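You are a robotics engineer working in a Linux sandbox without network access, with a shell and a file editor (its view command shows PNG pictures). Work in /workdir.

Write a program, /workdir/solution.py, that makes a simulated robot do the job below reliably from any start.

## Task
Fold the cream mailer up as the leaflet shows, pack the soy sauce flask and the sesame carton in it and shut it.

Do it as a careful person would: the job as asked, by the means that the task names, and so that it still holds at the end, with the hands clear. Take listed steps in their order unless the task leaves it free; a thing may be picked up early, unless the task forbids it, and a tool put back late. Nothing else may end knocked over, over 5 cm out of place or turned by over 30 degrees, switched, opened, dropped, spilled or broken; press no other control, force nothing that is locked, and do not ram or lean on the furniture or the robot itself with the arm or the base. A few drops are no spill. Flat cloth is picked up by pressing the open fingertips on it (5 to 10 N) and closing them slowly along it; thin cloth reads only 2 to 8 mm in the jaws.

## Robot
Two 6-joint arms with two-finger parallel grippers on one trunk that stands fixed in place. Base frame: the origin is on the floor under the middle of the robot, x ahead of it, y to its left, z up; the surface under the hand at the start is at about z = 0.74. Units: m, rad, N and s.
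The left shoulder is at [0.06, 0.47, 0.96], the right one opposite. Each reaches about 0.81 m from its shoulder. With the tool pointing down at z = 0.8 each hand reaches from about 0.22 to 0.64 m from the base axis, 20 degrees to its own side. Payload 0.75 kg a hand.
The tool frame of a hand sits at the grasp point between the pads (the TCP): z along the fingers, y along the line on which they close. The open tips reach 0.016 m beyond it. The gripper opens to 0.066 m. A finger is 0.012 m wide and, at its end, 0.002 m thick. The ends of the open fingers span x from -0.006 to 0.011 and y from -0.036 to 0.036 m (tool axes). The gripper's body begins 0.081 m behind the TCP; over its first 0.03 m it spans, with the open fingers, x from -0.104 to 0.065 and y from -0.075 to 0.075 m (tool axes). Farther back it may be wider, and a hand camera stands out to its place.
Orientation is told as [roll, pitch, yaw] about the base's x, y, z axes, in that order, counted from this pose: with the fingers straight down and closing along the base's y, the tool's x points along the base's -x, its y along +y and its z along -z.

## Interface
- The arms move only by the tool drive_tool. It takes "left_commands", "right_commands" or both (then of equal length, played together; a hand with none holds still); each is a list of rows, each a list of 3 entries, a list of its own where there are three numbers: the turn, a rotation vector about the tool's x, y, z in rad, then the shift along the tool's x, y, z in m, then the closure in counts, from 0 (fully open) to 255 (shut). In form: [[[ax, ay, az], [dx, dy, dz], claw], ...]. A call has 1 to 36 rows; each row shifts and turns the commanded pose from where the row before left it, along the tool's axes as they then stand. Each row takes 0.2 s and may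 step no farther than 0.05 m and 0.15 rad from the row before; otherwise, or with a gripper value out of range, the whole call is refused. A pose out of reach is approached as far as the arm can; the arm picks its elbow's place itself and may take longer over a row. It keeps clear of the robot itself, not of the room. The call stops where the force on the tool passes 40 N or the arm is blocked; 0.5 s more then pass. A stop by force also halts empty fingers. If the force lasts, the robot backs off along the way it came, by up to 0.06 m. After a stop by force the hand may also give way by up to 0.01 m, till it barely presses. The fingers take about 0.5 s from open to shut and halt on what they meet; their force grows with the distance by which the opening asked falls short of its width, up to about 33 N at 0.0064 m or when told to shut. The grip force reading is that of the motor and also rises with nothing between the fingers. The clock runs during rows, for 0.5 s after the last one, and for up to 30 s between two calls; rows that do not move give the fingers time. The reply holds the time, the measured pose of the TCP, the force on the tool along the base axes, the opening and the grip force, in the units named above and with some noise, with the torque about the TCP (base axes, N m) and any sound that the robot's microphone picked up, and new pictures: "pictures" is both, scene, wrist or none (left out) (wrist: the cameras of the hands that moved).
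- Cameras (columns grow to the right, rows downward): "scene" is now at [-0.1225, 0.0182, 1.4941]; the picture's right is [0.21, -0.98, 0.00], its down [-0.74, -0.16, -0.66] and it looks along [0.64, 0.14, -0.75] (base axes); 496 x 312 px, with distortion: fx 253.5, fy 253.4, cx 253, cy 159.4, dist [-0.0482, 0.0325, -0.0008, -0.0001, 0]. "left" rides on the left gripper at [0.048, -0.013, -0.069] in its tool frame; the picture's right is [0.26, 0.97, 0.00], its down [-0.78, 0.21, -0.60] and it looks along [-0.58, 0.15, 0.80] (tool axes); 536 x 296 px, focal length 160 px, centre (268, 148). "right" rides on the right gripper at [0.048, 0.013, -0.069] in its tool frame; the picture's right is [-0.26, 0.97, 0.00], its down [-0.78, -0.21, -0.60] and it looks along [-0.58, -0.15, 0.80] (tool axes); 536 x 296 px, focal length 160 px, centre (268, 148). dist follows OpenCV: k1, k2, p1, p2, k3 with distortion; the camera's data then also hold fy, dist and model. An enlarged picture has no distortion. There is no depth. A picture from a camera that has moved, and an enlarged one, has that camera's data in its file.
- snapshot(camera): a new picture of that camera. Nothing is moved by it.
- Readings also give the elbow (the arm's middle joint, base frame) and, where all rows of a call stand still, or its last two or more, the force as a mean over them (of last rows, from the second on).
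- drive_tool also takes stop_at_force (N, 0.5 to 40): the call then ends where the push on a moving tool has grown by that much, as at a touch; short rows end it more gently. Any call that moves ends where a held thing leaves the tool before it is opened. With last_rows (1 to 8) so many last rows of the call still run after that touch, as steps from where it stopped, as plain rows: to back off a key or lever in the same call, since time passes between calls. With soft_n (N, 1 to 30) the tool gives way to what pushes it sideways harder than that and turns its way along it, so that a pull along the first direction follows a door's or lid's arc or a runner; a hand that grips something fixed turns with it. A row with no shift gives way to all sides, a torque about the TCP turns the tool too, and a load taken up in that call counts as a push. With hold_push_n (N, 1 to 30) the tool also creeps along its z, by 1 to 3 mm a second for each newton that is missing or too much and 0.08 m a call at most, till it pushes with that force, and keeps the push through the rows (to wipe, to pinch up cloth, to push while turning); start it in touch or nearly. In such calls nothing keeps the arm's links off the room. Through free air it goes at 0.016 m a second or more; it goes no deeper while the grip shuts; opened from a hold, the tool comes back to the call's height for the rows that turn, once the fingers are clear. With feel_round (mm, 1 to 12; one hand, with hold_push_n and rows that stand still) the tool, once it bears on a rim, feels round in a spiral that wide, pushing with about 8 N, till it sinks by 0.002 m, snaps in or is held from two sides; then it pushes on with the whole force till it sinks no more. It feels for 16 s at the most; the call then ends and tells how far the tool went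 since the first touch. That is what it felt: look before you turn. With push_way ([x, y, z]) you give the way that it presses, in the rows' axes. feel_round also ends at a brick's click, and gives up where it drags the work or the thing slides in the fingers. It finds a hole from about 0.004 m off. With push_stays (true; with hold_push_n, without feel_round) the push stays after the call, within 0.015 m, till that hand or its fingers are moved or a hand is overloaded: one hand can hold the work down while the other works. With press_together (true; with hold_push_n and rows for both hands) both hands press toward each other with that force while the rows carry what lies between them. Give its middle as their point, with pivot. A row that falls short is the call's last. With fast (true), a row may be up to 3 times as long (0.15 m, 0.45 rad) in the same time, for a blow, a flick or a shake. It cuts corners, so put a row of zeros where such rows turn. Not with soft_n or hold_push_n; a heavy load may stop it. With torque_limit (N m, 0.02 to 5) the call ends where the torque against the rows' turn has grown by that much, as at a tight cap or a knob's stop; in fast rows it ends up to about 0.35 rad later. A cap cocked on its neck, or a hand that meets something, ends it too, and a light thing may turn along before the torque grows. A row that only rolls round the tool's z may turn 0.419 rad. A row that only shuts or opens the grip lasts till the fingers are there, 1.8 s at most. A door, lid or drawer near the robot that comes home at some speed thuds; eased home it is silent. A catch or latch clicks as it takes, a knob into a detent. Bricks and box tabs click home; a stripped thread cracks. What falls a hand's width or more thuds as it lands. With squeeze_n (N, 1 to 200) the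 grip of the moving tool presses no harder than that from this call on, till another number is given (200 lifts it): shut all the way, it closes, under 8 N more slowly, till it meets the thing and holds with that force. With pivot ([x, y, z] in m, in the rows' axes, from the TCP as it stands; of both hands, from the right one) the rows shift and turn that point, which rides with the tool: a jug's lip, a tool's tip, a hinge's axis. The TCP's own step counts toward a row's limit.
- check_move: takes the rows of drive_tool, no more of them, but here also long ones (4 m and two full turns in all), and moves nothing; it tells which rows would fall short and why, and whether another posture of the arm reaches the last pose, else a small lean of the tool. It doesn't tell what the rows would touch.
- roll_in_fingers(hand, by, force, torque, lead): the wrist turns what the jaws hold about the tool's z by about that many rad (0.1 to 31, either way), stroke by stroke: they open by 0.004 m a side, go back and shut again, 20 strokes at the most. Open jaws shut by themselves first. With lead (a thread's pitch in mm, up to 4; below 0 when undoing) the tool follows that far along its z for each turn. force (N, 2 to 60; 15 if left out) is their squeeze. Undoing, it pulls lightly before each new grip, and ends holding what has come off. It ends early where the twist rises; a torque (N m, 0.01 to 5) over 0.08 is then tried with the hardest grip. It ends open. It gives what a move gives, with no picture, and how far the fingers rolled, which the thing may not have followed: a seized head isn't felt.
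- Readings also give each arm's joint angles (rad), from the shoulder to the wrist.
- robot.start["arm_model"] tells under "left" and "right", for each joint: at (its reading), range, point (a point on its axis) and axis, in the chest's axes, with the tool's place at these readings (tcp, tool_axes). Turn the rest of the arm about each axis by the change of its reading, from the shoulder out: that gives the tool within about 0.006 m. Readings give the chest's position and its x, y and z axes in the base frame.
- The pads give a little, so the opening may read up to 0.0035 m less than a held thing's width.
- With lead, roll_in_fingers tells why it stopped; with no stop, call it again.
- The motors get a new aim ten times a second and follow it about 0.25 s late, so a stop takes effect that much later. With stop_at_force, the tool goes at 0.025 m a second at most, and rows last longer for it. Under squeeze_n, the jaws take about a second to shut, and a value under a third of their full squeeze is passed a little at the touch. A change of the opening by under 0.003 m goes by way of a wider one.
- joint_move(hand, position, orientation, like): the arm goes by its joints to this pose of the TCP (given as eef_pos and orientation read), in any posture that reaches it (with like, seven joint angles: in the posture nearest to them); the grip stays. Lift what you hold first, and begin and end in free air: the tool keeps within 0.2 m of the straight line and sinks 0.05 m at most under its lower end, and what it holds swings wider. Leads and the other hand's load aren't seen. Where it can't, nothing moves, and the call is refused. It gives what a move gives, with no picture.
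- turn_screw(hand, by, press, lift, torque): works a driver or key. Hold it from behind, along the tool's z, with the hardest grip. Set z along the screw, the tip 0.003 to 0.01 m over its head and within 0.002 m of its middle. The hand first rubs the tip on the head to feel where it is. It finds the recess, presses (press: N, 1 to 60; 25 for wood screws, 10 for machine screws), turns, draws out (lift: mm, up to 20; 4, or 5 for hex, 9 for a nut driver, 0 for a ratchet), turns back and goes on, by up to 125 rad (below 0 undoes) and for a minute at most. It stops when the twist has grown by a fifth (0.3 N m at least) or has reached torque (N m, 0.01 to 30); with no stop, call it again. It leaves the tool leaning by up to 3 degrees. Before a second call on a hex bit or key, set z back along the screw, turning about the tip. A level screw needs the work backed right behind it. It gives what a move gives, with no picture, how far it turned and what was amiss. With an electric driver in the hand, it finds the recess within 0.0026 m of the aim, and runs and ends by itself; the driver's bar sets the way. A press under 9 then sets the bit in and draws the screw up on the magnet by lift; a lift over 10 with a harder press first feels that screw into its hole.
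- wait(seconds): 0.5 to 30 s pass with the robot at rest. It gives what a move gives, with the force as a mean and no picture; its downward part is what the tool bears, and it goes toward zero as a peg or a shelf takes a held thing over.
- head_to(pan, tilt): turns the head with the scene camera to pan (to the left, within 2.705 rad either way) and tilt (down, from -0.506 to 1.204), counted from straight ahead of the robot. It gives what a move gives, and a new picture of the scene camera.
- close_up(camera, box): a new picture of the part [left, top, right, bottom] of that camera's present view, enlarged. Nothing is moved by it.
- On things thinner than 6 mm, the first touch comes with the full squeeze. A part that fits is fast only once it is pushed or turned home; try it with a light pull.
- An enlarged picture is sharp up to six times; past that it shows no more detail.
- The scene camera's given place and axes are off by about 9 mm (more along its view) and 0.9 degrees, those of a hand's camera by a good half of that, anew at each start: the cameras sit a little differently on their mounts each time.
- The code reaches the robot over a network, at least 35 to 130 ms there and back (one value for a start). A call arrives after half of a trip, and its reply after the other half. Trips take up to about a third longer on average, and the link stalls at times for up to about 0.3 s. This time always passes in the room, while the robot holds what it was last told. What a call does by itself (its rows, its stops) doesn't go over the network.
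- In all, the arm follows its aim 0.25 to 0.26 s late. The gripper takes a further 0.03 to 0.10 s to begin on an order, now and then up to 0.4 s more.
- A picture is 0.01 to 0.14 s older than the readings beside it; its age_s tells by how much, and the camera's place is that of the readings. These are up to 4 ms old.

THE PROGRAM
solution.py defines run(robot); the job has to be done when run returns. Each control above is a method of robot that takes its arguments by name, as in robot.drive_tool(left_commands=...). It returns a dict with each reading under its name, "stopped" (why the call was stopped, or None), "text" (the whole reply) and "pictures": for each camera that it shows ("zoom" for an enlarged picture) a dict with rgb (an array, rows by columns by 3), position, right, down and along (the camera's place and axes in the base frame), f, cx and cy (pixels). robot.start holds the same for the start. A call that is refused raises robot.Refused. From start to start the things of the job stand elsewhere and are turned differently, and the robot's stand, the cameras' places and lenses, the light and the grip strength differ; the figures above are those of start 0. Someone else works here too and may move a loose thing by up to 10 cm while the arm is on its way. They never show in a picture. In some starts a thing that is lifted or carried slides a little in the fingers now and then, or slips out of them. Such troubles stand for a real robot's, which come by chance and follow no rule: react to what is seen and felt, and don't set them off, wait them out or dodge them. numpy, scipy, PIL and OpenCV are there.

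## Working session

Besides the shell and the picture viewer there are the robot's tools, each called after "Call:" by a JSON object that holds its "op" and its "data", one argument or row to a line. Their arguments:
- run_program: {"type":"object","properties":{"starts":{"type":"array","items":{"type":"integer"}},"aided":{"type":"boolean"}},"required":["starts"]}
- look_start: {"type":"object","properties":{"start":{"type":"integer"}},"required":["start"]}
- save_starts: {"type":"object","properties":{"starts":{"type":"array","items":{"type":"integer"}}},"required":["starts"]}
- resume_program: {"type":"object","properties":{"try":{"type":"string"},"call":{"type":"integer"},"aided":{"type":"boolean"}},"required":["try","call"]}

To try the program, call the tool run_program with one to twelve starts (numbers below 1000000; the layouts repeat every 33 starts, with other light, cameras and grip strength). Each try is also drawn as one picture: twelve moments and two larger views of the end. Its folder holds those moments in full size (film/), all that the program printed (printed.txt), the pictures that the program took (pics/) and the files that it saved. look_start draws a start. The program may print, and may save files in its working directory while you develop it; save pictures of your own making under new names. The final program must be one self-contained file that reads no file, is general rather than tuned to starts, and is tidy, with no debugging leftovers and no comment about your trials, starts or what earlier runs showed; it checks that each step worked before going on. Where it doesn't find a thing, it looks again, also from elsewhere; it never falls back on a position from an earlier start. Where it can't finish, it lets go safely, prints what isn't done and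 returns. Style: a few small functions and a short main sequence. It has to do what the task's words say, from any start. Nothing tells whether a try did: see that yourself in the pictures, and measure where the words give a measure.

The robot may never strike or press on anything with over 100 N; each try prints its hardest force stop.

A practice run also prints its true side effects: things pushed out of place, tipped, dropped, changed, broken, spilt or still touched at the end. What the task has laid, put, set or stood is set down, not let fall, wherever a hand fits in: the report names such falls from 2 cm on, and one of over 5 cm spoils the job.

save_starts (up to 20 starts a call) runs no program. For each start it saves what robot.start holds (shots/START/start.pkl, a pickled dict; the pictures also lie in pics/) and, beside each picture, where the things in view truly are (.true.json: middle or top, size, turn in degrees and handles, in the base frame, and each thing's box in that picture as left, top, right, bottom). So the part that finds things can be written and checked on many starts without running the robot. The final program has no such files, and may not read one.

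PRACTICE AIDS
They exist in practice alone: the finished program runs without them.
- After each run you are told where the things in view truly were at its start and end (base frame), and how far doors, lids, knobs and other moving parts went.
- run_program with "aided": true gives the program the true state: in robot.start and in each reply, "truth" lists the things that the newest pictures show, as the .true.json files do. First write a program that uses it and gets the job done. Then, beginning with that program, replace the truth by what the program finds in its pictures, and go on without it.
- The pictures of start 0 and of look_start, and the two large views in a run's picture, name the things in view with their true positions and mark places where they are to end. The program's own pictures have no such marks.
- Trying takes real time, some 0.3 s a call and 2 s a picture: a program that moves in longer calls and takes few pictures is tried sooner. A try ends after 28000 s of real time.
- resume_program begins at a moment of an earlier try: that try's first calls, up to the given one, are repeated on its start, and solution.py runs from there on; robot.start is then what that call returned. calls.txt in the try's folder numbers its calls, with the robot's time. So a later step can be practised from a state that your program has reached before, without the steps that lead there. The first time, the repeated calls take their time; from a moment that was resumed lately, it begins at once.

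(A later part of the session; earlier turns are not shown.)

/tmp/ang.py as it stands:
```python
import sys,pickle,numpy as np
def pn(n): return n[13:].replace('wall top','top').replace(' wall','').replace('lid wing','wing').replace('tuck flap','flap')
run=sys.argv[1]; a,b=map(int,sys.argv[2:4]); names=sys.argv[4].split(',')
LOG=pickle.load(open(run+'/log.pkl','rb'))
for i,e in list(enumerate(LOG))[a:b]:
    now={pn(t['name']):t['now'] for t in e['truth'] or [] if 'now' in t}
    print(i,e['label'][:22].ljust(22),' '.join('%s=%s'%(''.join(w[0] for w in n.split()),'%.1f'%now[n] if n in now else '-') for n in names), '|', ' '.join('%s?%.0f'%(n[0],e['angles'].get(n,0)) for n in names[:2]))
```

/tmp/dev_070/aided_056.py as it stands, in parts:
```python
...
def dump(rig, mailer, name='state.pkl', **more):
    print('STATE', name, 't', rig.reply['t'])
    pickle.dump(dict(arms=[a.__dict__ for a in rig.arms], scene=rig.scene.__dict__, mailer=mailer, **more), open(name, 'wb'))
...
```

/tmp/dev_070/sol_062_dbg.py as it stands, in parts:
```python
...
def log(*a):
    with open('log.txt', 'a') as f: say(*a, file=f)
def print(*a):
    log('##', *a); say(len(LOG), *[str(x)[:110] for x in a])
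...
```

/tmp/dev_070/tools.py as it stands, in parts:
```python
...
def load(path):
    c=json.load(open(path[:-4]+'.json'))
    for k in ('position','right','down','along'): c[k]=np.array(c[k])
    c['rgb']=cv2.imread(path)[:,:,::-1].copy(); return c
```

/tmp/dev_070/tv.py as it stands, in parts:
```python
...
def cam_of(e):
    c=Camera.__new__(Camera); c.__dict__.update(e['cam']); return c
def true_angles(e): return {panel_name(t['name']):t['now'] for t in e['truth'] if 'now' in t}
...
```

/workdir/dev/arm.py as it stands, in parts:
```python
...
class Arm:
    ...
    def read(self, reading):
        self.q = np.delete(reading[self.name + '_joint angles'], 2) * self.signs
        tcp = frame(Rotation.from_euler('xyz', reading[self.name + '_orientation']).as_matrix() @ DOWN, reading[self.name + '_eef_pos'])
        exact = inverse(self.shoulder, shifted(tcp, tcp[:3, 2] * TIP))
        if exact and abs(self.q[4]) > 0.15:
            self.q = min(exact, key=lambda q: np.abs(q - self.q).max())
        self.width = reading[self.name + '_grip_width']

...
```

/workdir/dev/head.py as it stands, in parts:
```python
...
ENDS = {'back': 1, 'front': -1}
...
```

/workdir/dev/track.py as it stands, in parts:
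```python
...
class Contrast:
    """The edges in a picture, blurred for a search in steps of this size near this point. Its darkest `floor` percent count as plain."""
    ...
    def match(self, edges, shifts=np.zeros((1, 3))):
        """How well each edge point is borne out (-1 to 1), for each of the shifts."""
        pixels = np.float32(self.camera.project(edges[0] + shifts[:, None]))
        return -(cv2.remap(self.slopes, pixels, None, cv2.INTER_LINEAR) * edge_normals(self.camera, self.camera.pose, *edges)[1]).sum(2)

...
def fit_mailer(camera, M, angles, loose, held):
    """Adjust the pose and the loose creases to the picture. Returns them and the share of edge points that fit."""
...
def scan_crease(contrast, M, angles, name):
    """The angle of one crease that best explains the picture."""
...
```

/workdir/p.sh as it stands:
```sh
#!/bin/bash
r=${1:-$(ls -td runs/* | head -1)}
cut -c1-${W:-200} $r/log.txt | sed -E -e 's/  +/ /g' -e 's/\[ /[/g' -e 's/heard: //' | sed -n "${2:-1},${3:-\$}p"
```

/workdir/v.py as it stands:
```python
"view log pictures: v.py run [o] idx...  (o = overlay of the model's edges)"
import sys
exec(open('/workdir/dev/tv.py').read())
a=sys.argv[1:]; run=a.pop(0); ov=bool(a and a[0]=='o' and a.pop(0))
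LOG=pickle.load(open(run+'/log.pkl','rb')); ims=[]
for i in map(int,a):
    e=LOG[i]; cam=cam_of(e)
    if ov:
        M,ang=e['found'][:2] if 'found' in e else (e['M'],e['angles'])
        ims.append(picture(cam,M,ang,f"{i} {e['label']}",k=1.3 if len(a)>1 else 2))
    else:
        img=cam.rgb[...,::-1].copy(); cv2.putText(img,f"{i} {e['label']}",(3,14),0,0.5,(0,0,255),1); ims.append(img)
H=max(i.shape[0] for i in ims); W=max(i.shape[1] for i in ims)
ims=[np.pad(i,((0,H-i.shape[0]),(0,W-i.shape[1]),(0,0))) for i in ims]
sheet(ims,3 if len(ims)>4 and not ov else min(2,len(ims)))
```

```bash
cd /workdir; export OMP_NUM_THREADS=1; python3 v.py runs/072_start330 15 16 18 20 23 28; W=150 ./p.sh runs/072_start330 49 120 | grep -v "raise_ear:921" | cut -c1-130 | tail -32; grep -h -B3 "STOP" runs/068*/log.txt | cut -c1-140
```

```text
53 LOOK raise_ear:934 440s d=0,0,0.0 t0 b=73 | L-92,128,84 w65.7 fit 0.70 f?4 lfe?-0 
 bite -2.4 False 46.1
54 LOOK take_ear:955 451s d=0,0,-0.0 t0 | L-83,192,65 w45.4 fit 0.79 lfe?2 
 place [0.47 0.195] 1.0 ease 0.20 clear 0.034 from -0.10
55 draw_blank:974 464s d=8,14,-2.8 t0 | L55,220,5 w0.0 
56 draw_blank:975 466s d=9,15,-2.6 t0 | L60,229,104 w0.0 
57 LOOK draw_blank:977 466s d=0,-0,-0.0 t0 | L42,217,104 w0.0 fit 0.79 lfe?2 
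 place [0.476 0.192] 2.0 ease 0.20 clear 0.032 from 0.03
58 draw_blank:974 473s d=3,2,-1.2 t0 | L40,207,5 w0.0 
59 draw_blank:975 475s d=3,2,-1.0 t0 | L47,213,104 w0.0 
60 LOOK draw_blank:977 475s d=0,0,0.1 t0 | L40,212,104 w0.0 fit 0.82 lfe?2 
62 LOOK raise_ear:934 494s d=0,0,0.1 t0 | L-98,127,85 w65.8 fit 0.69 lfe?-0 
 bite -3.8 False 45.3
64 LOOK raise_ear:934 511s d=0,0,-0.1 t0 | L-92,127,85 w65.7 fit 0.70 lfe?-1 
 bite -1.0 False 45.9
65 LOOK take_ear:955 522s d=0,0,0.1 t0 | L-87,193,64 w45.1 fit 0.81 lfe?2 
## raise_wall: the front wall could not be taken by its ear
66 before let_go 522s d=0,0,0.1 t0 | L-87,193,64 w45.1 
67 LOOK raise_wall:994 539s d=0,0,0.2 t0 | fit 0.83 f?48 lfe?2 
 STOP row 22 (left ): the arm was blocked; the commanded pose is now the mea
68 FAILED raise_wall:997 552s d=11,92,47.4 t1 lfe=87 f=67 b=36 lw=7 rbe=-2 | L-77,144,39 w15.6 
## raise_wall: a move was stopped: stopped in row 22 (left hand): the arm was blocked; the commanded pose is now the measured one
69 before let_go 552s d=11,92,47.4 t1 | L-77,144,39 w15.6 
70 relocate 567s d=43,117,40.3 t51 lfe=51 f=31 lw=0 b=51 | fit 0.05 
71 relocate 567s d=43,117,40.3 t51 | fit 0.12 
72 relocate 567s d=-94,99,51.4 t51 | L-317,233,260 w40.6 fit 0.08 
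73 relocate 567s d=-94,99,51.4 t51 | L-317,233,260 w40.6 fit 0.20 
74 relocate 567s d=-170,155,49.8 t51 | fit 0.18 
75 relocate 567s d=-170,155,49.8 t51 | fit 0.17 
## raise_wall: the mailer was lost from sight
76 before let_go 567s d=-169,156,49.8 t51 | 
## Not done: folding the mailer, packing the flask, packing the carton, shutting the mailer (the mailer was lost from sight).
7 LOOK raise_wall:994 127s  d=-0,-1,-0.0 t0 lbe=4 b=86 rbe=-12 | L47,176,80 w45.6 fit 0.91 b?87 
8 LOOK raise_wall:986 127s  d=-0,-1,-0.0 t0 | L47,176,80 w45.6 fit 0.92 f?0 
9 LOOK raise_ear:915 135s  d=-0,-1,-0.0 t0 | L-90,121,73 w66.0 fit 0.94  
  STOP row 6 (left ): the force on the tool passed its limit at 40 N (the rea
--
31 LOOK nudge_front:1124 315s  d=0,-1,0.2 t0 f=88 | L-92,50,131 w0.0 R-1,-189,6 w64.0 fit 0.80  
32 roll:1161 324s  d=-0,-1,0.2 t0 lt=98 lo=90 li=38 | L-23,85,42 w33.7 R-1,-189,6 w64.0  
33 roll:1163 327s  d=0,-1,0.2 t1 li=100 lt=73 b=86 | L-16,91,28 w14.5 R-1,-189,6 w64.0  
  STOP row 3 (left ): the held thing left the tool; the commanded pose is now
--
46 roll:1161 392s  d=-1,-0,0.6 t0 rfe=90 rt=98 ro=90 ri=42 | L-15,94,23 w8.1 R-20,-84,41 w31.4  
47 roll:1163 394s  d=-1,-0,0.2 t0 ri=99 rt=74 | L-15,94,23 w8.1 R-15,-92,29 w14.8  
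48 roll:1166 396s  d=-1,-0,0.3 t0 ri=110 rt=69 | L-15,94,23 w8.1 R-15,-94,29 w9.3  
  STOP row 2 (right ): the held thing left the tool; the commanded pose is no
  STOP row 2 (right ): the held thing left the tool; the commanded pose is no
--
24 LOOK nudge_front:1124 279s  d=1,-0,-0.2 t0 f=87 | L-93,52,133 w0.3 R-2,-190,4 w66.0 fit 0.81  
25 roll:1161 288s  d=1,-1,-0.1 t0 lfe=90 lt=94 lo=88 li=42 | L-21,86,44 w34.4 R-2,-191,4 w66.0  
26 roll:1163 291s  d=0,-1,-0.1 t1 li=101 lt=72 b=86 | L-14,92,30 w13.8 R-2,-191,4 w66.0  
  STOP row 2 (left ): the held thing left the tool; the commanded pose is now
27 roll:1166 294s  d=-0,-1,0.2 t0 li=109 | L-16,95,30 w9.8 R-2,-191,4 w65.9  
  STOP row 5 (left ): the held thing left the tool; the commanded pose is now
--
36 LOOK fold_right_ears:1214 331s  d=0,-1,0.2 t1 rbe=85 | L-16,94,27 w8.4 R17,-168,91 w0.0 fit 0.65 rbe?86 
37 LOOK fold_right_ears:1214 347s  d=1,-1,0.3 t1 rfe=86 | L-16,94,27 w8.4 R-22,-165,95 w0.0 fit 0.66 rfe?86 
38 fold_right_ears:1217 354s  d=1,1,1.2 t1 ri=8 rt=9 ro=39 | L-17,97,-84 w8.4 R-23,-176,-35 w3.8  
  STOP row 15 (right ): the held thing left the tool; the commanded pose is n
--
27 LOOK nudge_front:1124 287s  d=-1,-1,-0.2 t0 f=88 | L-93,48,132 w0.0 R1,-190,4 w65.9 fit 0.84 lfe?98 
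28 roll:1161 296s  d=-1,-1,-0.2 t0 lt=99 lo=90 li=34 | L-22,85,45 w30.9 R1,-191,4 w65.9  
29 roll:1163 298s  d=-1,-1,-0.0 t1 lfe=90 li=100 lt=73 | L-17,91,30 w14.2 R1,-190,4 w65.9  
  STOP row 2 (left ): the held thing left the tool; the commanded pose is now
--
39 LOOK fold_right_ears:1214 335s  d=2,-2,-0.2 t1 rbe=83 | L-15,92,24 w8.2 R23,-166,90 w0.0 fit 0.70 rbe?105 
40 LOOK fold_right_ears:1214 352s  d=1,-1,-0.1 t2 rfe=88 | L-16,93,24 w8.2 R-22,-163,91 w0.0 fit 0.71 rfe?88 rbe?105 
41 fold_right_ears:1217 358s  d=1,3,0.4 t0 ri=7 rt=8 ro=41 | L-17,97,-81 w8.2 R-19,-175,-28 w3.6  
  STOP row 15 (right ): the held thing left the tool; the commanded pose is n
42 roll:1161 363s  d=-2,-1,-0.8 t0 rt=97 ro=90 ri=42 rbe=90 | L-18,93,23 w8.2 R-26,-87,41 w31.2  
43 roll:1163 366s  d=-2,-1,-0.9 t0 ri=94 rt=77 | L-17,94,23 w8.2 R-17,-93,30 w15.6  
  STOP row 3 (right ): the held thing left the tool; the commanded pose is no
--
83 shut_lid:1418 513s  d=1,-1,-0.3 t0 ri=92 | L40,179,159 w51.2 R-32,-88,70 w30.6  
84 LOOK shut_lid:1419 513s  d=-0,-1,-0.4 t0 | L40,179,159 w51.2 R-33,-88,70 w30.6 fit 0.72 rt?83 ri?97 
85 tuck_flap:1407 520s  d=-0,-1,-0.4 t0 rt=90 | L70,0,175 w66.1 R-33,-87,69 w30.7  
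  STOP row 1 (left ): the held thing left the tool; the commanded pose is now
--
  place [0.355 0.115] 13.0 ease 0.23 clear 0.136 from 0.23
4 LOOK raise_wall:986 63s  d=-0,0,-0.0 t0 |  fit 0.80 b?-0 
5 LOOK raise_ear:915 74s  d=-0,0,-0.1 t0 | L91,119,70 w65.8 fit 0.74  
  STOP row 7 (left ): the held thing left the tool; the commanded pose is now
--
13 LOOK raise_ear:915 162s  d=0,0,0.1 t0 | L-93,119,71 w65.8 fit 0.90  
14 LOOK raise_ear:927 175s  d=-0,0,0.3 t0 lfe=18 | L-94,131,85 w65.7 fit 0.85 lfe?11 
  bite -3.1 False 45.9
  STOP row 23 (left ): the force on the tool passed its limit at 40 N (the re
--
35 LOOK nudge_front:1124 357s  d=0,0,0.0 t0 f=88 | L-90,49,130 w0.1 R0,-191,5 w64.1 fit 0.81  
36 roll:1161 366s  d=1,0,-0.2 t0 lt=99 lo=90 li=42 b=86 | L-22,86,43 w29.8 R0,-191,5 w64.1  
37 roll:1163 369s  d=0,0,-0.0 t1 li=100 lt=73 | L-15,94,30 w14.2 R0,-191,5 w63.8  
  STOP row 3 (left ): the held thing left the tool; the commanded pose is now
  STOP row 3 (left ): the held thing left the tool; the commanded pose is now
--
47 LOOK fold_right_ears:1214 409s  d=1,-0,0.0 t1 rbe=84 | L-16,94,27 w8.3 R24,-168,95 w0.1 fit 0.72 rbe?85 
48 LOOK fold_right_ears:1214 425s  d=1,0,0.1 t1 rfe=85 | L-16,95,27 w8.3 R-18,-167,95 w0.1 fit 0.71 rfe?86 
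49 fold_right_ears:1217 432s  d=2,6,1.2 t0 ri=8 rt=9 ro=39 | L-17,100,-81 w8.3 R-21,-178,-31 w4.0  
  STOP row 15 (right ): the held thing left the tool; the commanded pose is n
50 roll:1161 437s  d=0,0,-0.3 t0 rfe=89 rt=86 ro=88 ri=54 rbe=89 | L-16,95,25 w8.3 R-23,-87,42 w30.8  
  STOP row 10 (right ): the held thing left the tool; the commanded pose is n
51 roll:1163 441s  d=-1,-1,-1.1 t0 ri=108 rt=70 | L-16,94,25 w8.3 R-14,-96,29 w12.9  
52 roll:1166 442s  d=-1,-1,-1.2 t0 | L-16,94,25 w8.3 R-15,-96,30 w9.9  
  STOP row 5 (right ): the held thing left the tool; the commanded pose is no
--
24 LOOK nudge_front:1124 282s  d=-1,0,0.2 t0 f=88 | L-91,49,129 w0.0 R-1,-190,6 w63.8 fit 0.86  
25 roll:1161 291s  d=-1,-0,0.1 t0 lt=97 lo=90 li=40 | L-24,86,42 w34.6 R-1,-190,6 w63.8  
26 roll:1163 293s  d=-1,-1,-0.0 t1 lfe=90 li=97 lt=75 b=86 | L-15,92,30 w15.0 R-1,-191,6 w63.8  
  STOP row 2 (left ): the held thing left the tool; the commanded pose is now
--
37 LOOK fold_right_ears:1214 334s  d=-0,0,0.0 t1 rbe=86 | L-14,96,26 w8.4 R21,-167,93 w0.0 fit 0.75 rbe?86 
38 LOOK fold_right_ears:1214 350s  d=-0,0,0.0 t2 rfe=86 | L-14,96,26 w8.4 R-19,-166,94 w0.0 fit 0.74 rfe?86 
39 fold_right_ears:1217 357s  d=-0,4,0.9 t0 ri=8 rt=9 ro=39 | L-16,100,-81 w8.4 R-22,-178,-30 w4.0  
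  STOP row 15 (right ): the held thing left the tool; the commanded pose is n
40 roll:1161 362s  d=-3,-0,-0.7 t0 rfe=90 rt=96 ro=90 ri=43 rbe=90 | L-15,96,24 w8.4 R-23,-86,43 w30.6  
41 roll:1163 366s  d=-3,-1,-1.1 t0 ri=96 rt=76 | L-15,96,24 w8.4 R-16,-92,30 w15.1  
  STOP row 2 (right ): the held thing left the tool; the commanded pose is no
42 roll:1166 369s  d=-3,-1,-0.9 t0 ri=108 rt=69 | L-15,95,24 w8.4 R-15,-94,30 w10.5  
  STOP row 5 (right ): the held thing left the tool; the commanded pose is no
--
27 LOOK nudge_front:1124 292s  d=0,-1,-0.2 t0 f=88 | L-91,50,130 w0.2 R-2,-191,5 w65.7 fit 0.77  
28 roll:1161 302s  d=0,-1,-0.2 t0 lt=98 lo=90 li=37 | L-22,86,44 w33.8 R-2,-191,5 w65.7  
29 roll:1163 304s  d=-1,-0,0.1 t1 lfe=90 li=100 lt=73 b=86 | L-16,92,30 w14.6 R-2,-191,5 w65.7  
  STOP row 2 (left ): the held thing left the tool; the commanded pose is now
30 roll:1166 307s  d=-2,1,0.7 t0 li=110 lt=69 | L-18,96,29 w10.1 R-2,-190,5 w65.7  
  STOP row 5 (left ): the held thing left the tool; the commanded pose is now
--
41 fold_right_ears:1217 368s  d=0,3,1.0 t0 ri=7 rt=8 ro=40 | L-17,98,-84 w8.3 R-24,-179,-33 w4.1  
42 roll:1161 373s  d=1,0,0.2 t0 rt=98 ro=90 ri=40 rbe=90 | L-14,96,24 w8.3 R-22,-85,42 w31.5  
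43 roll:1163 375s  d=0,0,-0.0 t0 ri=98 rt=74 | L-14,96,24 w8.3 R-15,-92,27 w15.2  
  STOP row 2 (right ): the held thing left the tool; the commanded pose is no
```

View /tmp/a.png

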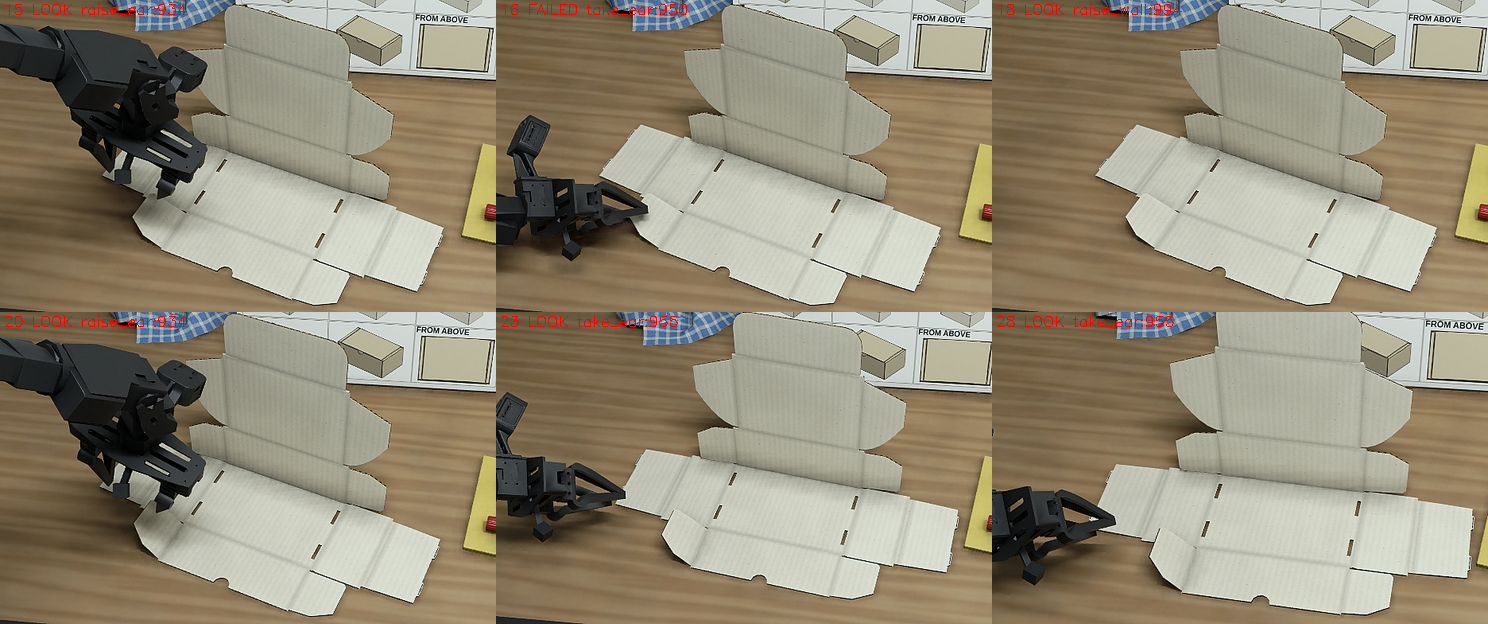

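```bash
cd /workdir; export OMP_NUM_THREADS=1; grep -v "held thing left" runs/072_start331/log.txt | cut -c1-150 | sed -E 's/  +/ /g' | awk '$1>=40 && $1<=62 || $1>=74 && $1<=86' ; echo; grep -v "held thing left" runs/072_start341/log.txt | cut -c1-150 | sed -E 's/  +/ /g' | awk '$1>=30 && $1<=50'; python3 v.py runs/072_start341 34 35 43 45 47 48
```

```text
40 roll:1185 322s d=-1,0,-0.1 t0 | L-22,98,8 w13.2 R-3,-188,5 w66.2 
41 LOOK roll_right_side:1241 327s d=-0,-1,-0.3 t0 | L-34,96,87 w29.8 fit 0.82 ro?-0 
42 take_wall:1210 330s d=-0,-1,-0.3 t0 | L-34,93,99 w33.9 
43 LOOK take_wall:1210 330s d=-1,-0,-0.3 t0 | L-34,93,99 w33.9 fit 0.83 
44 take_wall:1211 334s d=-0,-2,-0.5 t0 | L-15,94,25 w8.4 
45 LOOK take_wall:1214 334s d=-1,-0,-0.4 t0 | L-16,96,25 w8.4 fit 0.82 
46 fold_right_ears:1225 339s d=-20,-68,28.2 t1 | L-78,9,133 w8.4 
47 LOOK fold_right_ears:1230 355s d=-0,-0,-0.2 t1 rbe=86 | L-15,95,26 w8.4 R25,-167,94 w0.1 fit 0.74 rbe?87 
48 LOOK fold_right_ears:1230 372s d=-1,-0,-0.2 t1 rfe=85 | L-15,95,26 w8.4 R-17,-165,94 w0.1 fit 0.75 rfe?86 
49 fold_right_ears:1233 380s d=-2,3,0.4 t0 ri=8 rt=9 ro=39 | L-17,99,-84 w8.3 R-20,-179,-33 w3.9 
50 roll:1176 384s d=-2,-1,-0.8 t0 rfe=90 rt=98 ro=90 ri=40 rbe=90 | L-16,95,24 w8.3 R-22,-85,41 w31.5 
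51 roll:1178 388s d=-2,-1,-1.3 t0 ri=98 rt=74 | L-16,95,24 w8.3 R-15,-93,28 w14.6 
52 roll:1181 390s d=-2,-1,-1.2 t0 ri=109 rt=69 | L-15,95,24 w8.3 R-14,-95,28 w9.9 
53 roll:1184 392s d=-2,-2,-1.3 t0 ri=100 rt=80 | L-15,94,24 w8.3 R-20,-96,6 w9.7 
54 roll:1185 393s d=-3,-2,-1.4 t0 | L-15,94,24 w8.3 R-22,-98,5 w12.9 
55 roll:1190 394s d=-3,-2,-1.4 t0 | L-15,94,24 w8.3 R-19,-95,22 w12.9 
56 roll:1181 396s d=-2,-2,-1.6 t1 | L-15,94,24 w8.3 R-18,-96,23 w9.4 
57 roll:1184 397s d=-1,-2,-1.2 t0 | L-15,94,24 w8.3 R-19,-96,8 w9.4 
58 roll:1185 398s d=-1,-2,-1.2 t0 ri=96 rt=84 | L-14,94,24 w8.3 R-20,-98,4 w13.4 
59 roll:1190 399s d=-2,-2,-1.2 t0 | L-14,94,24 w8.3 R-18,-95,24 w13.5 
60 roll:1181 401s d=-1,-2,-0.9 t0 | L-14,94,24 w8.3 R-17,-96,24 w9.7 
61 roll:1184 402s d=-1,-2,-0.9 t0 | L-14,94,24 w8.3 R-21,-96,5 w9.7 
62 roll:1185 404s d=-1,-3,-1.0 t0 | L-14,94,24 w8.3 R-20,-98,5 w12.1 
74 roll:1185 422s d=-0,-4,-0.7 t0 | L-14,93,24 w8.4 R-19,-99,9 w13.1 
75 roll:1190 423s d=-0,-4,-0.7 t0 | L-14,93,24 w8.4 R-17,-97,26 w12.8 
76 before let_go 423s d=-0,-4,-0.7 t0 | L-14,93,24 w8.4 R-17,-97,26 w12.8 
77 LOOK roll_right_side:1241 438s d=1,0,-0.3 t0 | fit 0.91 ro?91 
78 take_wall:1210 444s d=1,0,-0.3 t0 | L-34,93,97 w33.3 
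79 LOOK take_wall:1210 444s d=1,-0,-0.2 t0 | L-33,93,97 w33.3 fit 0.71 rt?45 ri?55 
80 take_wall:1211 449s d=0,1,-0.5 t0 | L-17,97,23 w8.5 
81 LOOK take_wall:1214 449s d=1,-0,-0.3 t0 | L-17,96,23 w8.5 fit 0.73 rt?45 ri?55 
82 roll:1176 461s d=2,-0,-0.3 t0 | L-16,96,23 w8.4 R-26,-86,39 w30.8 
83 roll:1178 464s d=2,1,-0.3 t0 | L-16,96,23 w8.4 R-16,-95,27 w11.8 
84 roll:1181 466s d=2,-0,-0.5 t0 | L-16,96,23 w8.4 R-17,-94,27 w9.5 
85 roll:1184 467s d=2,-0,-0.5 t0 | L-16,96,23 w8.4 R-19,-94,12 w9.2 
86 roll:1185 468s d=1,-0,-0.8 t0 | L-16,96,23 w8.4 R-20,-96,10 w12.6 

30 LOOK roll_right_side:1241 292s d=0,0,0.1 t0 | L-35,97,87 w29.8 fit 0.76 ro?-0 
31 take_wall:1210 295s d=0,0,0.1 t0 | L-33,94,98 w34.0 
32 LOOK take_wall:1210 295s d=-0,0,0.1 t0 | L-34,94,98 w34.0 fit 0.79 
33 take_wall:1211 300s d=-0,0,0.1 t0 | L-15,95,24 w8.5 
34 LOOK take_wall:1214 300s d=-1,0,0.3 t0 | L-16,95,24 w8.5 fit 0.81 
35 fold_right_ears:1225 304s d=-33,-70,28.1 t22 | L-78,12,129 w8.6 
36 relocate 320s d=-15,-0,-0.2 t22 | L-16,95,24 w8.6 R24,-163,93 w0.0 fit 0.22 
37 relocate 320s d=-15,-0,-0.1 t22 | L-16,95,24 w8.6 R24,-163,93 w0.0 fit 0.23 
38 relocate 320s d=39,16,1.2 t22 | L36,110,24 w8.6 R80,-147,92 w0.0 fit 0.24 
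39 relocate 320s d=39,16,1.3 t22 | L36,110,24 w8.6 R80,-147,92 w0.0 fit 0.22 
40 relocate 320s d=40,36,1.4 t22 | L36,131,24 w8.6 R81,-127,92 w0.0 fit 0.22 
41 relocate 320s d=40,36,1.4 t22 | L36,131,24 w8.6 R81,-127,92 w0.0 fit 0.24 
42 before let_go 320s d=41,37,0.9 t22 | L38,131,24 w8.6 R81,-127,92 w0.0 
43 relocate 361s d=54,33,0.3 t0 | fit 0.24 
44 relocate 361s d=54,33,0.3 t0 | fit 0.91 
45 LOOK roll_right_side:1241 361s d=0,0,0.1 t0 | fit 0.91 ro?1 
46 take_wall:1210 375s d=0,0,0.1 t0 | L-34,94,98 w33.2 
47 LOOK take_wall:1210 375s d=0,-0,0.1 t0 | L-34,94,98 w33.2 fit 0.77 
48 take_wall:1211 379s d=0,-0,-0.1 t0 | L-18,94,25 w8.3 
49 LOOK take_wall:1214 379s d=0,0,0.2 t0 | L-18,95,25 w8.3 fit 0.77 
50 fold_right_ears:1225 382s d=-0,5,1.2 t1 | L-21,100,135 w8.3 
```

View /tmp/a.png

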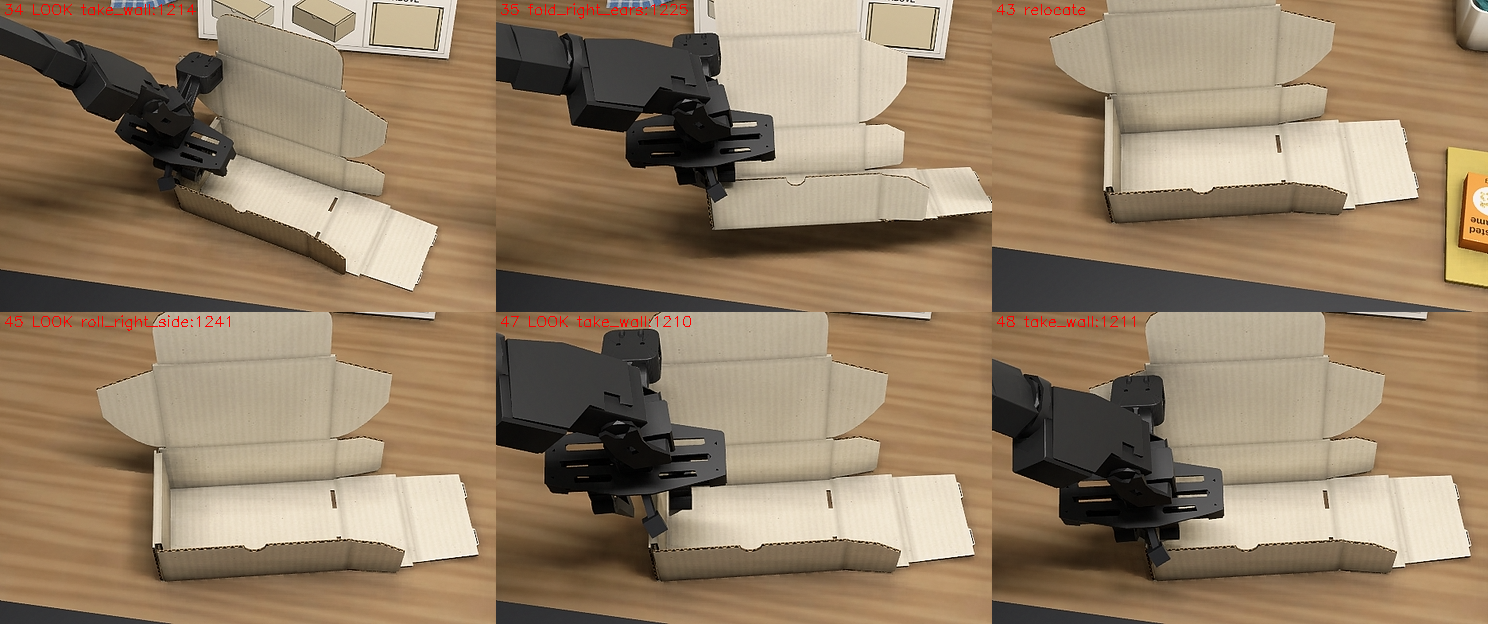

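```bash
cd /workdir; export OMP_NUM_THREADS=1; grep -n heard runs/072_start331/log.txt | cut -c1-160; grep -n -i "heard\|click" runs/072_start331/calls.txt | cut -c1-200 | head; sed -n 195,200p runs/072_start331/calls.txt | cut -c1-250; for r in runs/072_start3{34,41,43,44,45,47,48,66}; do echo $r $(grep -o "heard.*" $r/log.txt | tr '\n' '|'); done; python3 /tmp/ang.py runs/072_start331 52 66 "right top,right inner,front,back"; python3 v.py runs/072_start331 77 ; cp /tmp/a.png /tmp/b.png; grep -n "carton\|flask" runs/072_start345/log.txt | cut -c1-170 | head -20
```

```text
49:39 roll:1184 320s  d=-1,0,-0.1 t0 li=98 lt=82 | L-16,97,12 w9.3 R-3,-188,5 w66.2  heard: click, click
195 397.2 s drive_tool
196 397.3 s close_up
197 398.5 s drive_tool
198 398.6 s close_up
199 399.4 s drive_tool
200 399.4 s close_up
runs/072_start334 heard: click, click|heard: click, click|
runs/072_start341 heard: click, click|heard: click, click|
runs/072_start343 heard: click, click|heard: click, click|
runs/072_start344 heard: click, click|heard: click, click|
runs/072_start345 heard: click, click|heard: click, click|
runs/072_start347 heard: click, click|heard: click, click|
runs/072_start348 heard: click, click|heard: click, click|
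runs/072_start366 heard: click, click|heard: click, click|
52 roll:1181              rt=69.4 ri=109.3 f=86.0 b=- | r?0 r?0
53 roll:1184              rt=80.2 ri=100.1 f=86.0 b=- | r?0 r?0
54 roll:1185              rt=81.2 ri=99.1 f=86.0 b=86.0 | r?0 r?0
55 roll:1190              rt=81.1 ri=98.2 f=86.0 b=86.0 | r?0 r?0
56 roll:1181              rt=81.5 ri=98.9 f=86.0 b=86.0 | r?0 r?0
57 roll:1184              rt=83.6 ri=96.7 f=86.0 b=- | r?0 r?0
58 roll:1185              rt=83.9 ri=96.1 f=86.0 b=- | r?0 r?0
59 roll:1190              rt=83.8 ri=95.6 f=86.0 b=86.0 | r?0 r?0
60 roll:1181              rt=84.2 ri=95.8 f=86.0 b=86.0 | r?0 r?0
61 roll:1184              rt=85.7 ri=94.7 f=86.0 b=86.0 | r?0 r?0
62 roll:1185              rt=85.5 ri=94.9 f=86.0 b=86.0 | r?0 r?0
63 roll:1190              rt=84.7 ri=94.6 f=86.0 b=86.0 | r?0 r?0
64 roll:1181              rt=84.9 ri=95.5 f=86.0 b=86.0 | r?0 r?0
65 roll:1184              rt=84.9 ri=95.4 f=86.0 b=86.0 | r?0 r?0
56:47  flask find 369s  d=-0,1,0.2 t0 |  0.54 err 3,-3,0 z0.748 t0 
57:48  flask lies_at 379s  d=-0,0,0.0 t0 |  0.59 err -0,-2,-1 z0.748 t0 
67:58 carton find 403s  d=-1,1,-0.1 t0 |  0.58 err 1,-3,-1 z0.748 t0 
68:59 carton lies_at 409s  d=-1,0,0.1 t0 |  0.19 err -17,-69,-1 z0.748 t0 
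69:60 carton lies_at 409s  d=-1,0,0.1 t0 |  0.23 err 8,-50,-1 z0.748 t0 
70:## pack: the sesame carton is not where it was
74:64 carton find 428s  d=-1,1,-0.1 t0 |  0.65 err 1,-3,-1 z0.748 t0 
75:65 carton lies_at 433s  d=-1,0,0.1 t0 |  0.34 err 1,-3,-1 z0.748 t0 
```

View /tmp/b.png

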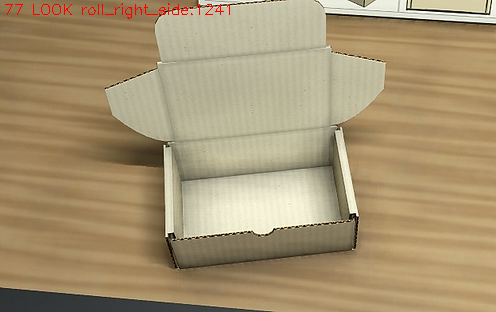

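```bash
cd /workdir; export OMP_NUM_THREADS=1
for f in $(grep -l "did not click" runs/0[56]*/log.txt); do echo $f; grep -A3 "did not click" $f | cut -c1-150 | sed -E 's/  +/ /g' | head -8; done; cat dev/tv.py | head -30
```

```text
runs/067_start204/log.txt
## roll_left_side: the left tabs did not click home
81 before let_go 395s d=3,2,-0.7 t0 | L-17,96,28 w12.9 R-1,-191,7 w63.8 
82 LOOK roll_left_side:1183 410s d=-0,-0,-0.0 t0 | L-176,200,263 w37.6 fit 0.81 lo?91 lfe?84 lt?45 li?55 
83 LOOK hold_panel:1008 417s d=0,-0,-0.0 t0 | L-176,200,264 w37.6 R-2,-191,104 w63.8 fit 0.78 lt?44 
--
## roll_left_side: the left tabs did not click home
112 before let_go 478s d=3,1,-0.7 t0 | L-13,94,31 w12.7 R-1,-189,7 w64.1 
113 LOOK roll_left_side:1183 493s d=0,-0,0.2 t0 | L-187,190,263 w37.6 fit 0.81 lo?89 lfe?84 lt?41 li?54 
import pickle,os,sys,glob,time
for f in 'head model vision arm calib track'.split(): exec(open('/workdir/dev/'+f+'.py').read())
np.set_printoptions(precision=1,suppress=True,linewidth=200)
PIV = {'cream mailer': (0, 0), 'cream mailer front wall': (-0.059, 0), 'cream mailer back wall': (0.059, 0), 'cream mailer left outer wall': (0, 0.0982), 'cream mailer right outer wall': (0, -0.0982)}
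def true_pose(truth):
    th = {t['name']: t for t in truth}
    a = np.array([PIV[n] for n in PIV if n in th]); b = np.array([th[n].get('pivot', th[n]['centre'])[:2] for n in PIV if n in th])
    a0, b0 = a - a.mean(0), b - b.mean(0)
    h = np.arctan2((a0[:, 0] * b0[:, 1] - a0[:, 1] * b0[:, 0]).sum(), (a0 * b0).sum())
    if len(a) < 3: h = np.radians(th['cream mailer']['yaw'] + 90)
    return planar(*(b.mean(0) - rz(h)[:2, :2] @ a.mean(0)), h)
def panel_name(n):
    return n[13:].replace('wall top', 'top').replace(' wall', '').replace('lid wing', 'wing').replace('tuck flap', 'flap')
def cam_of(e):
    c=Camera.__new__(Camera); c.__dict__.update(e['cam']); return c
def true_angles(e): return {panel_name(t['name']):t['now'] for t in e['truth'] if 'now' in t}
def picture(cam,M,ang,label='',k=2):
    img=cv2.resize(cam.rgb[...,::-1],None,fx=k,fy=k,interpolation=cv2.INTER_CUBIC); o=Outline(cam,M,ang); m=o.at(M,ang)
    px,n=edge_normals(cam,cam.pose,*m); f,_,ok=find_edges(cam,cam.pose,*m,2)
    for p,q,g in zip(px,f,ok):
        c=(0,200,0) if g and np.linalg.norm(p-q)<0.8 else (0,0,255) if g else (255,0,0)
        cv2.circle(img,tuple(np.int32(16*((p+.5)*k-.5))),24,c,-1,cv2.LINE_AA,4)
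    cv2.putText(img,label,(3,14),0,0.5,(0,255,255),1); return img
def sheet(ims,cols=3,out='/tmp/a.png'):
    ims=list(ims)+[ims[0]*0]*(-len(ims)%cols)
    cv2.imwrite(out,np.vstack([np.hstack(ims[i:i+cols]) for i in range(0,len(ims),cols)]))
def states(L):
    "yield (entry, nominal angles, loose, held)"
    a={}; n=0; prev=''
    for i,e in enumerate(L):
```

```bash
cd /workdir; export OMP_NUM_THREADS=1; python3 /tmp/ang.py runs/067_start204 76 84 "left outer,left top,left inner,front,back" | cut -c1-100; python3 /tmp/ang.py runs/067_start204 111 114 "left outer,left top,left inner,front,back"| cut -c1-100; grep -n "heard\|##" runs/067_start204/log.txt | cut -c1-140
cat > /tmp/ear.py <<'E'
exec(open('/workdir/dev/tv.py').read())
import re,collections
res=[]
for run in sorted(glob.glob('runs/06[6-9]*')+glob.glob('runs/07*')):
    try: LOG=pickle.load(open(run+'/log.pkl','rb'))
    except Exception: continue
    for i,e in enumerate(LOG):
        if not re.match('LOOK (raise_ear|take_ear|raise_wall)',e['label']) or not e['truth']: continue
        tr=true_angles(e); end='front' if tr.get('back',e['angles'].get('back',0))>50 else 'back'; ear=f'left {end} ear'
        if ear not in tr or tr.get(end,0)>10: continue
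        cam=cam_of(e); M=e['M']; c=Contrast(cam,M[:3,3],0.003,35)
        ang={**e['angles'],end:0,ear:0}
        a=scan_crease(c,M,ang,ear); ang[ear]=a; w=scan_crease(c,M,ang,end)
        M2,an,sh=fit_mailer(cam,M,ang,list(ang),False)
        res.append((run[5:],i,e['label'][5:],end,tr[ear],a,an[ear],w))
pickle.dump(res,open('/tmp/ear.pkl','wb'))
for end in ENDS:
  for lo,hi in ((-5,8),(8,22),(22,35),(35,70)):
    r=[x for x in res if x[3]==end and lo<=x[4]<hi]
    print(end,lo,hi,len(r),sorted(collections.Counter(int(5*round(x[6]/5)) for x in r).items()),'wall',sorted(collections.Counter(int(5*round(x[7]/5)) for x in r).items()))
E
time python3 /tmp/ear.py
```

```text
76 roll:1176              lo=89.8 lt=72.9 li=106.3 f=83.3 b=- | l?105 l?0
77 roll:1168              lo=89.8 lt=73.0 li=107.2 f=83.3 b=- | l?105 l?0
78 roll:1171              lo=89.8 lt=75.4 li=104.8 f=83.3 b=83.3 | l?105 l?0
79 roll:1172              lo=89.8 lt=75.3 li=104.8 f=83.2 b=83.3 | l?105 l?0
80 roll:1176              lo=89.7 lt=74.5 li=104.6 f=83.2 b=- | l?105 l?0
81 before let_go          lo=89.7 lt=74.5 li=104.6 f=83.2 b=- | l?55 l?45
82 LOOK roll_left_side:11 lo=89.7 lt=74.5 li=104.6 f=83.2 b=83.3 | l?91 l?45
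83 LOOK hold_panel:1008   lo=- lt=74.5 li=- f=83.2 b=83.3 | l?91 l?44
111 roll:1176              lo=89.8 lt=73.6 li=105.5 f=83.7 b=- | l?90 l?35
112 before let_go          lo=89.8 lt=73.6 li=105.5 f=83.7 b=- | l?55 l?45
113 LOOK roll_left_side:11 lo=89.7 lt=73.6 li=105.5 f=83.7 b=83.3 | l?89 l?41
59:## roll_left_side: a move was stopped: stopped in row 4 (left hand): the force on the tool passed its limit at 40 N (the readings are fro
92:## roll_left_side: the left tabs did not click home
124:## roll_left_side: the left tabs did not click home
156:## roll_left_side: the left tabs did not click home
190:## roll_left_side: the left tabs did not click home
192:## Not done: folding the mailer, packing the flask, packing the carton, shutting the mailer (the left tabs did not click home).
back -5 8 80 [(0, 80)] wall [(0, 80)]
back 8 22 2 [(20, 2)] wall [(0, 2)]
back 22 35 33 [(25, 17), (30, 16)] wall [(0, 33)]
back 35 70 0 [] wall []
front -5 8 117 [(0, 113), (5, 4)] wall [(0, 117)]
front 8 22 6 [(5, 2), (10, 3), (15, 1)] wall [(0, 6)]
front 22 35 33 [(5, 1), (25, 30), (30, 2)] wall [(0, 33)]
front 35 70 34 [(40, 3), (45, 5), (50, 26)] wall [(0, 34)]
real	5m53.231s
user	5m49.858s
sys	0m3.128s
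```

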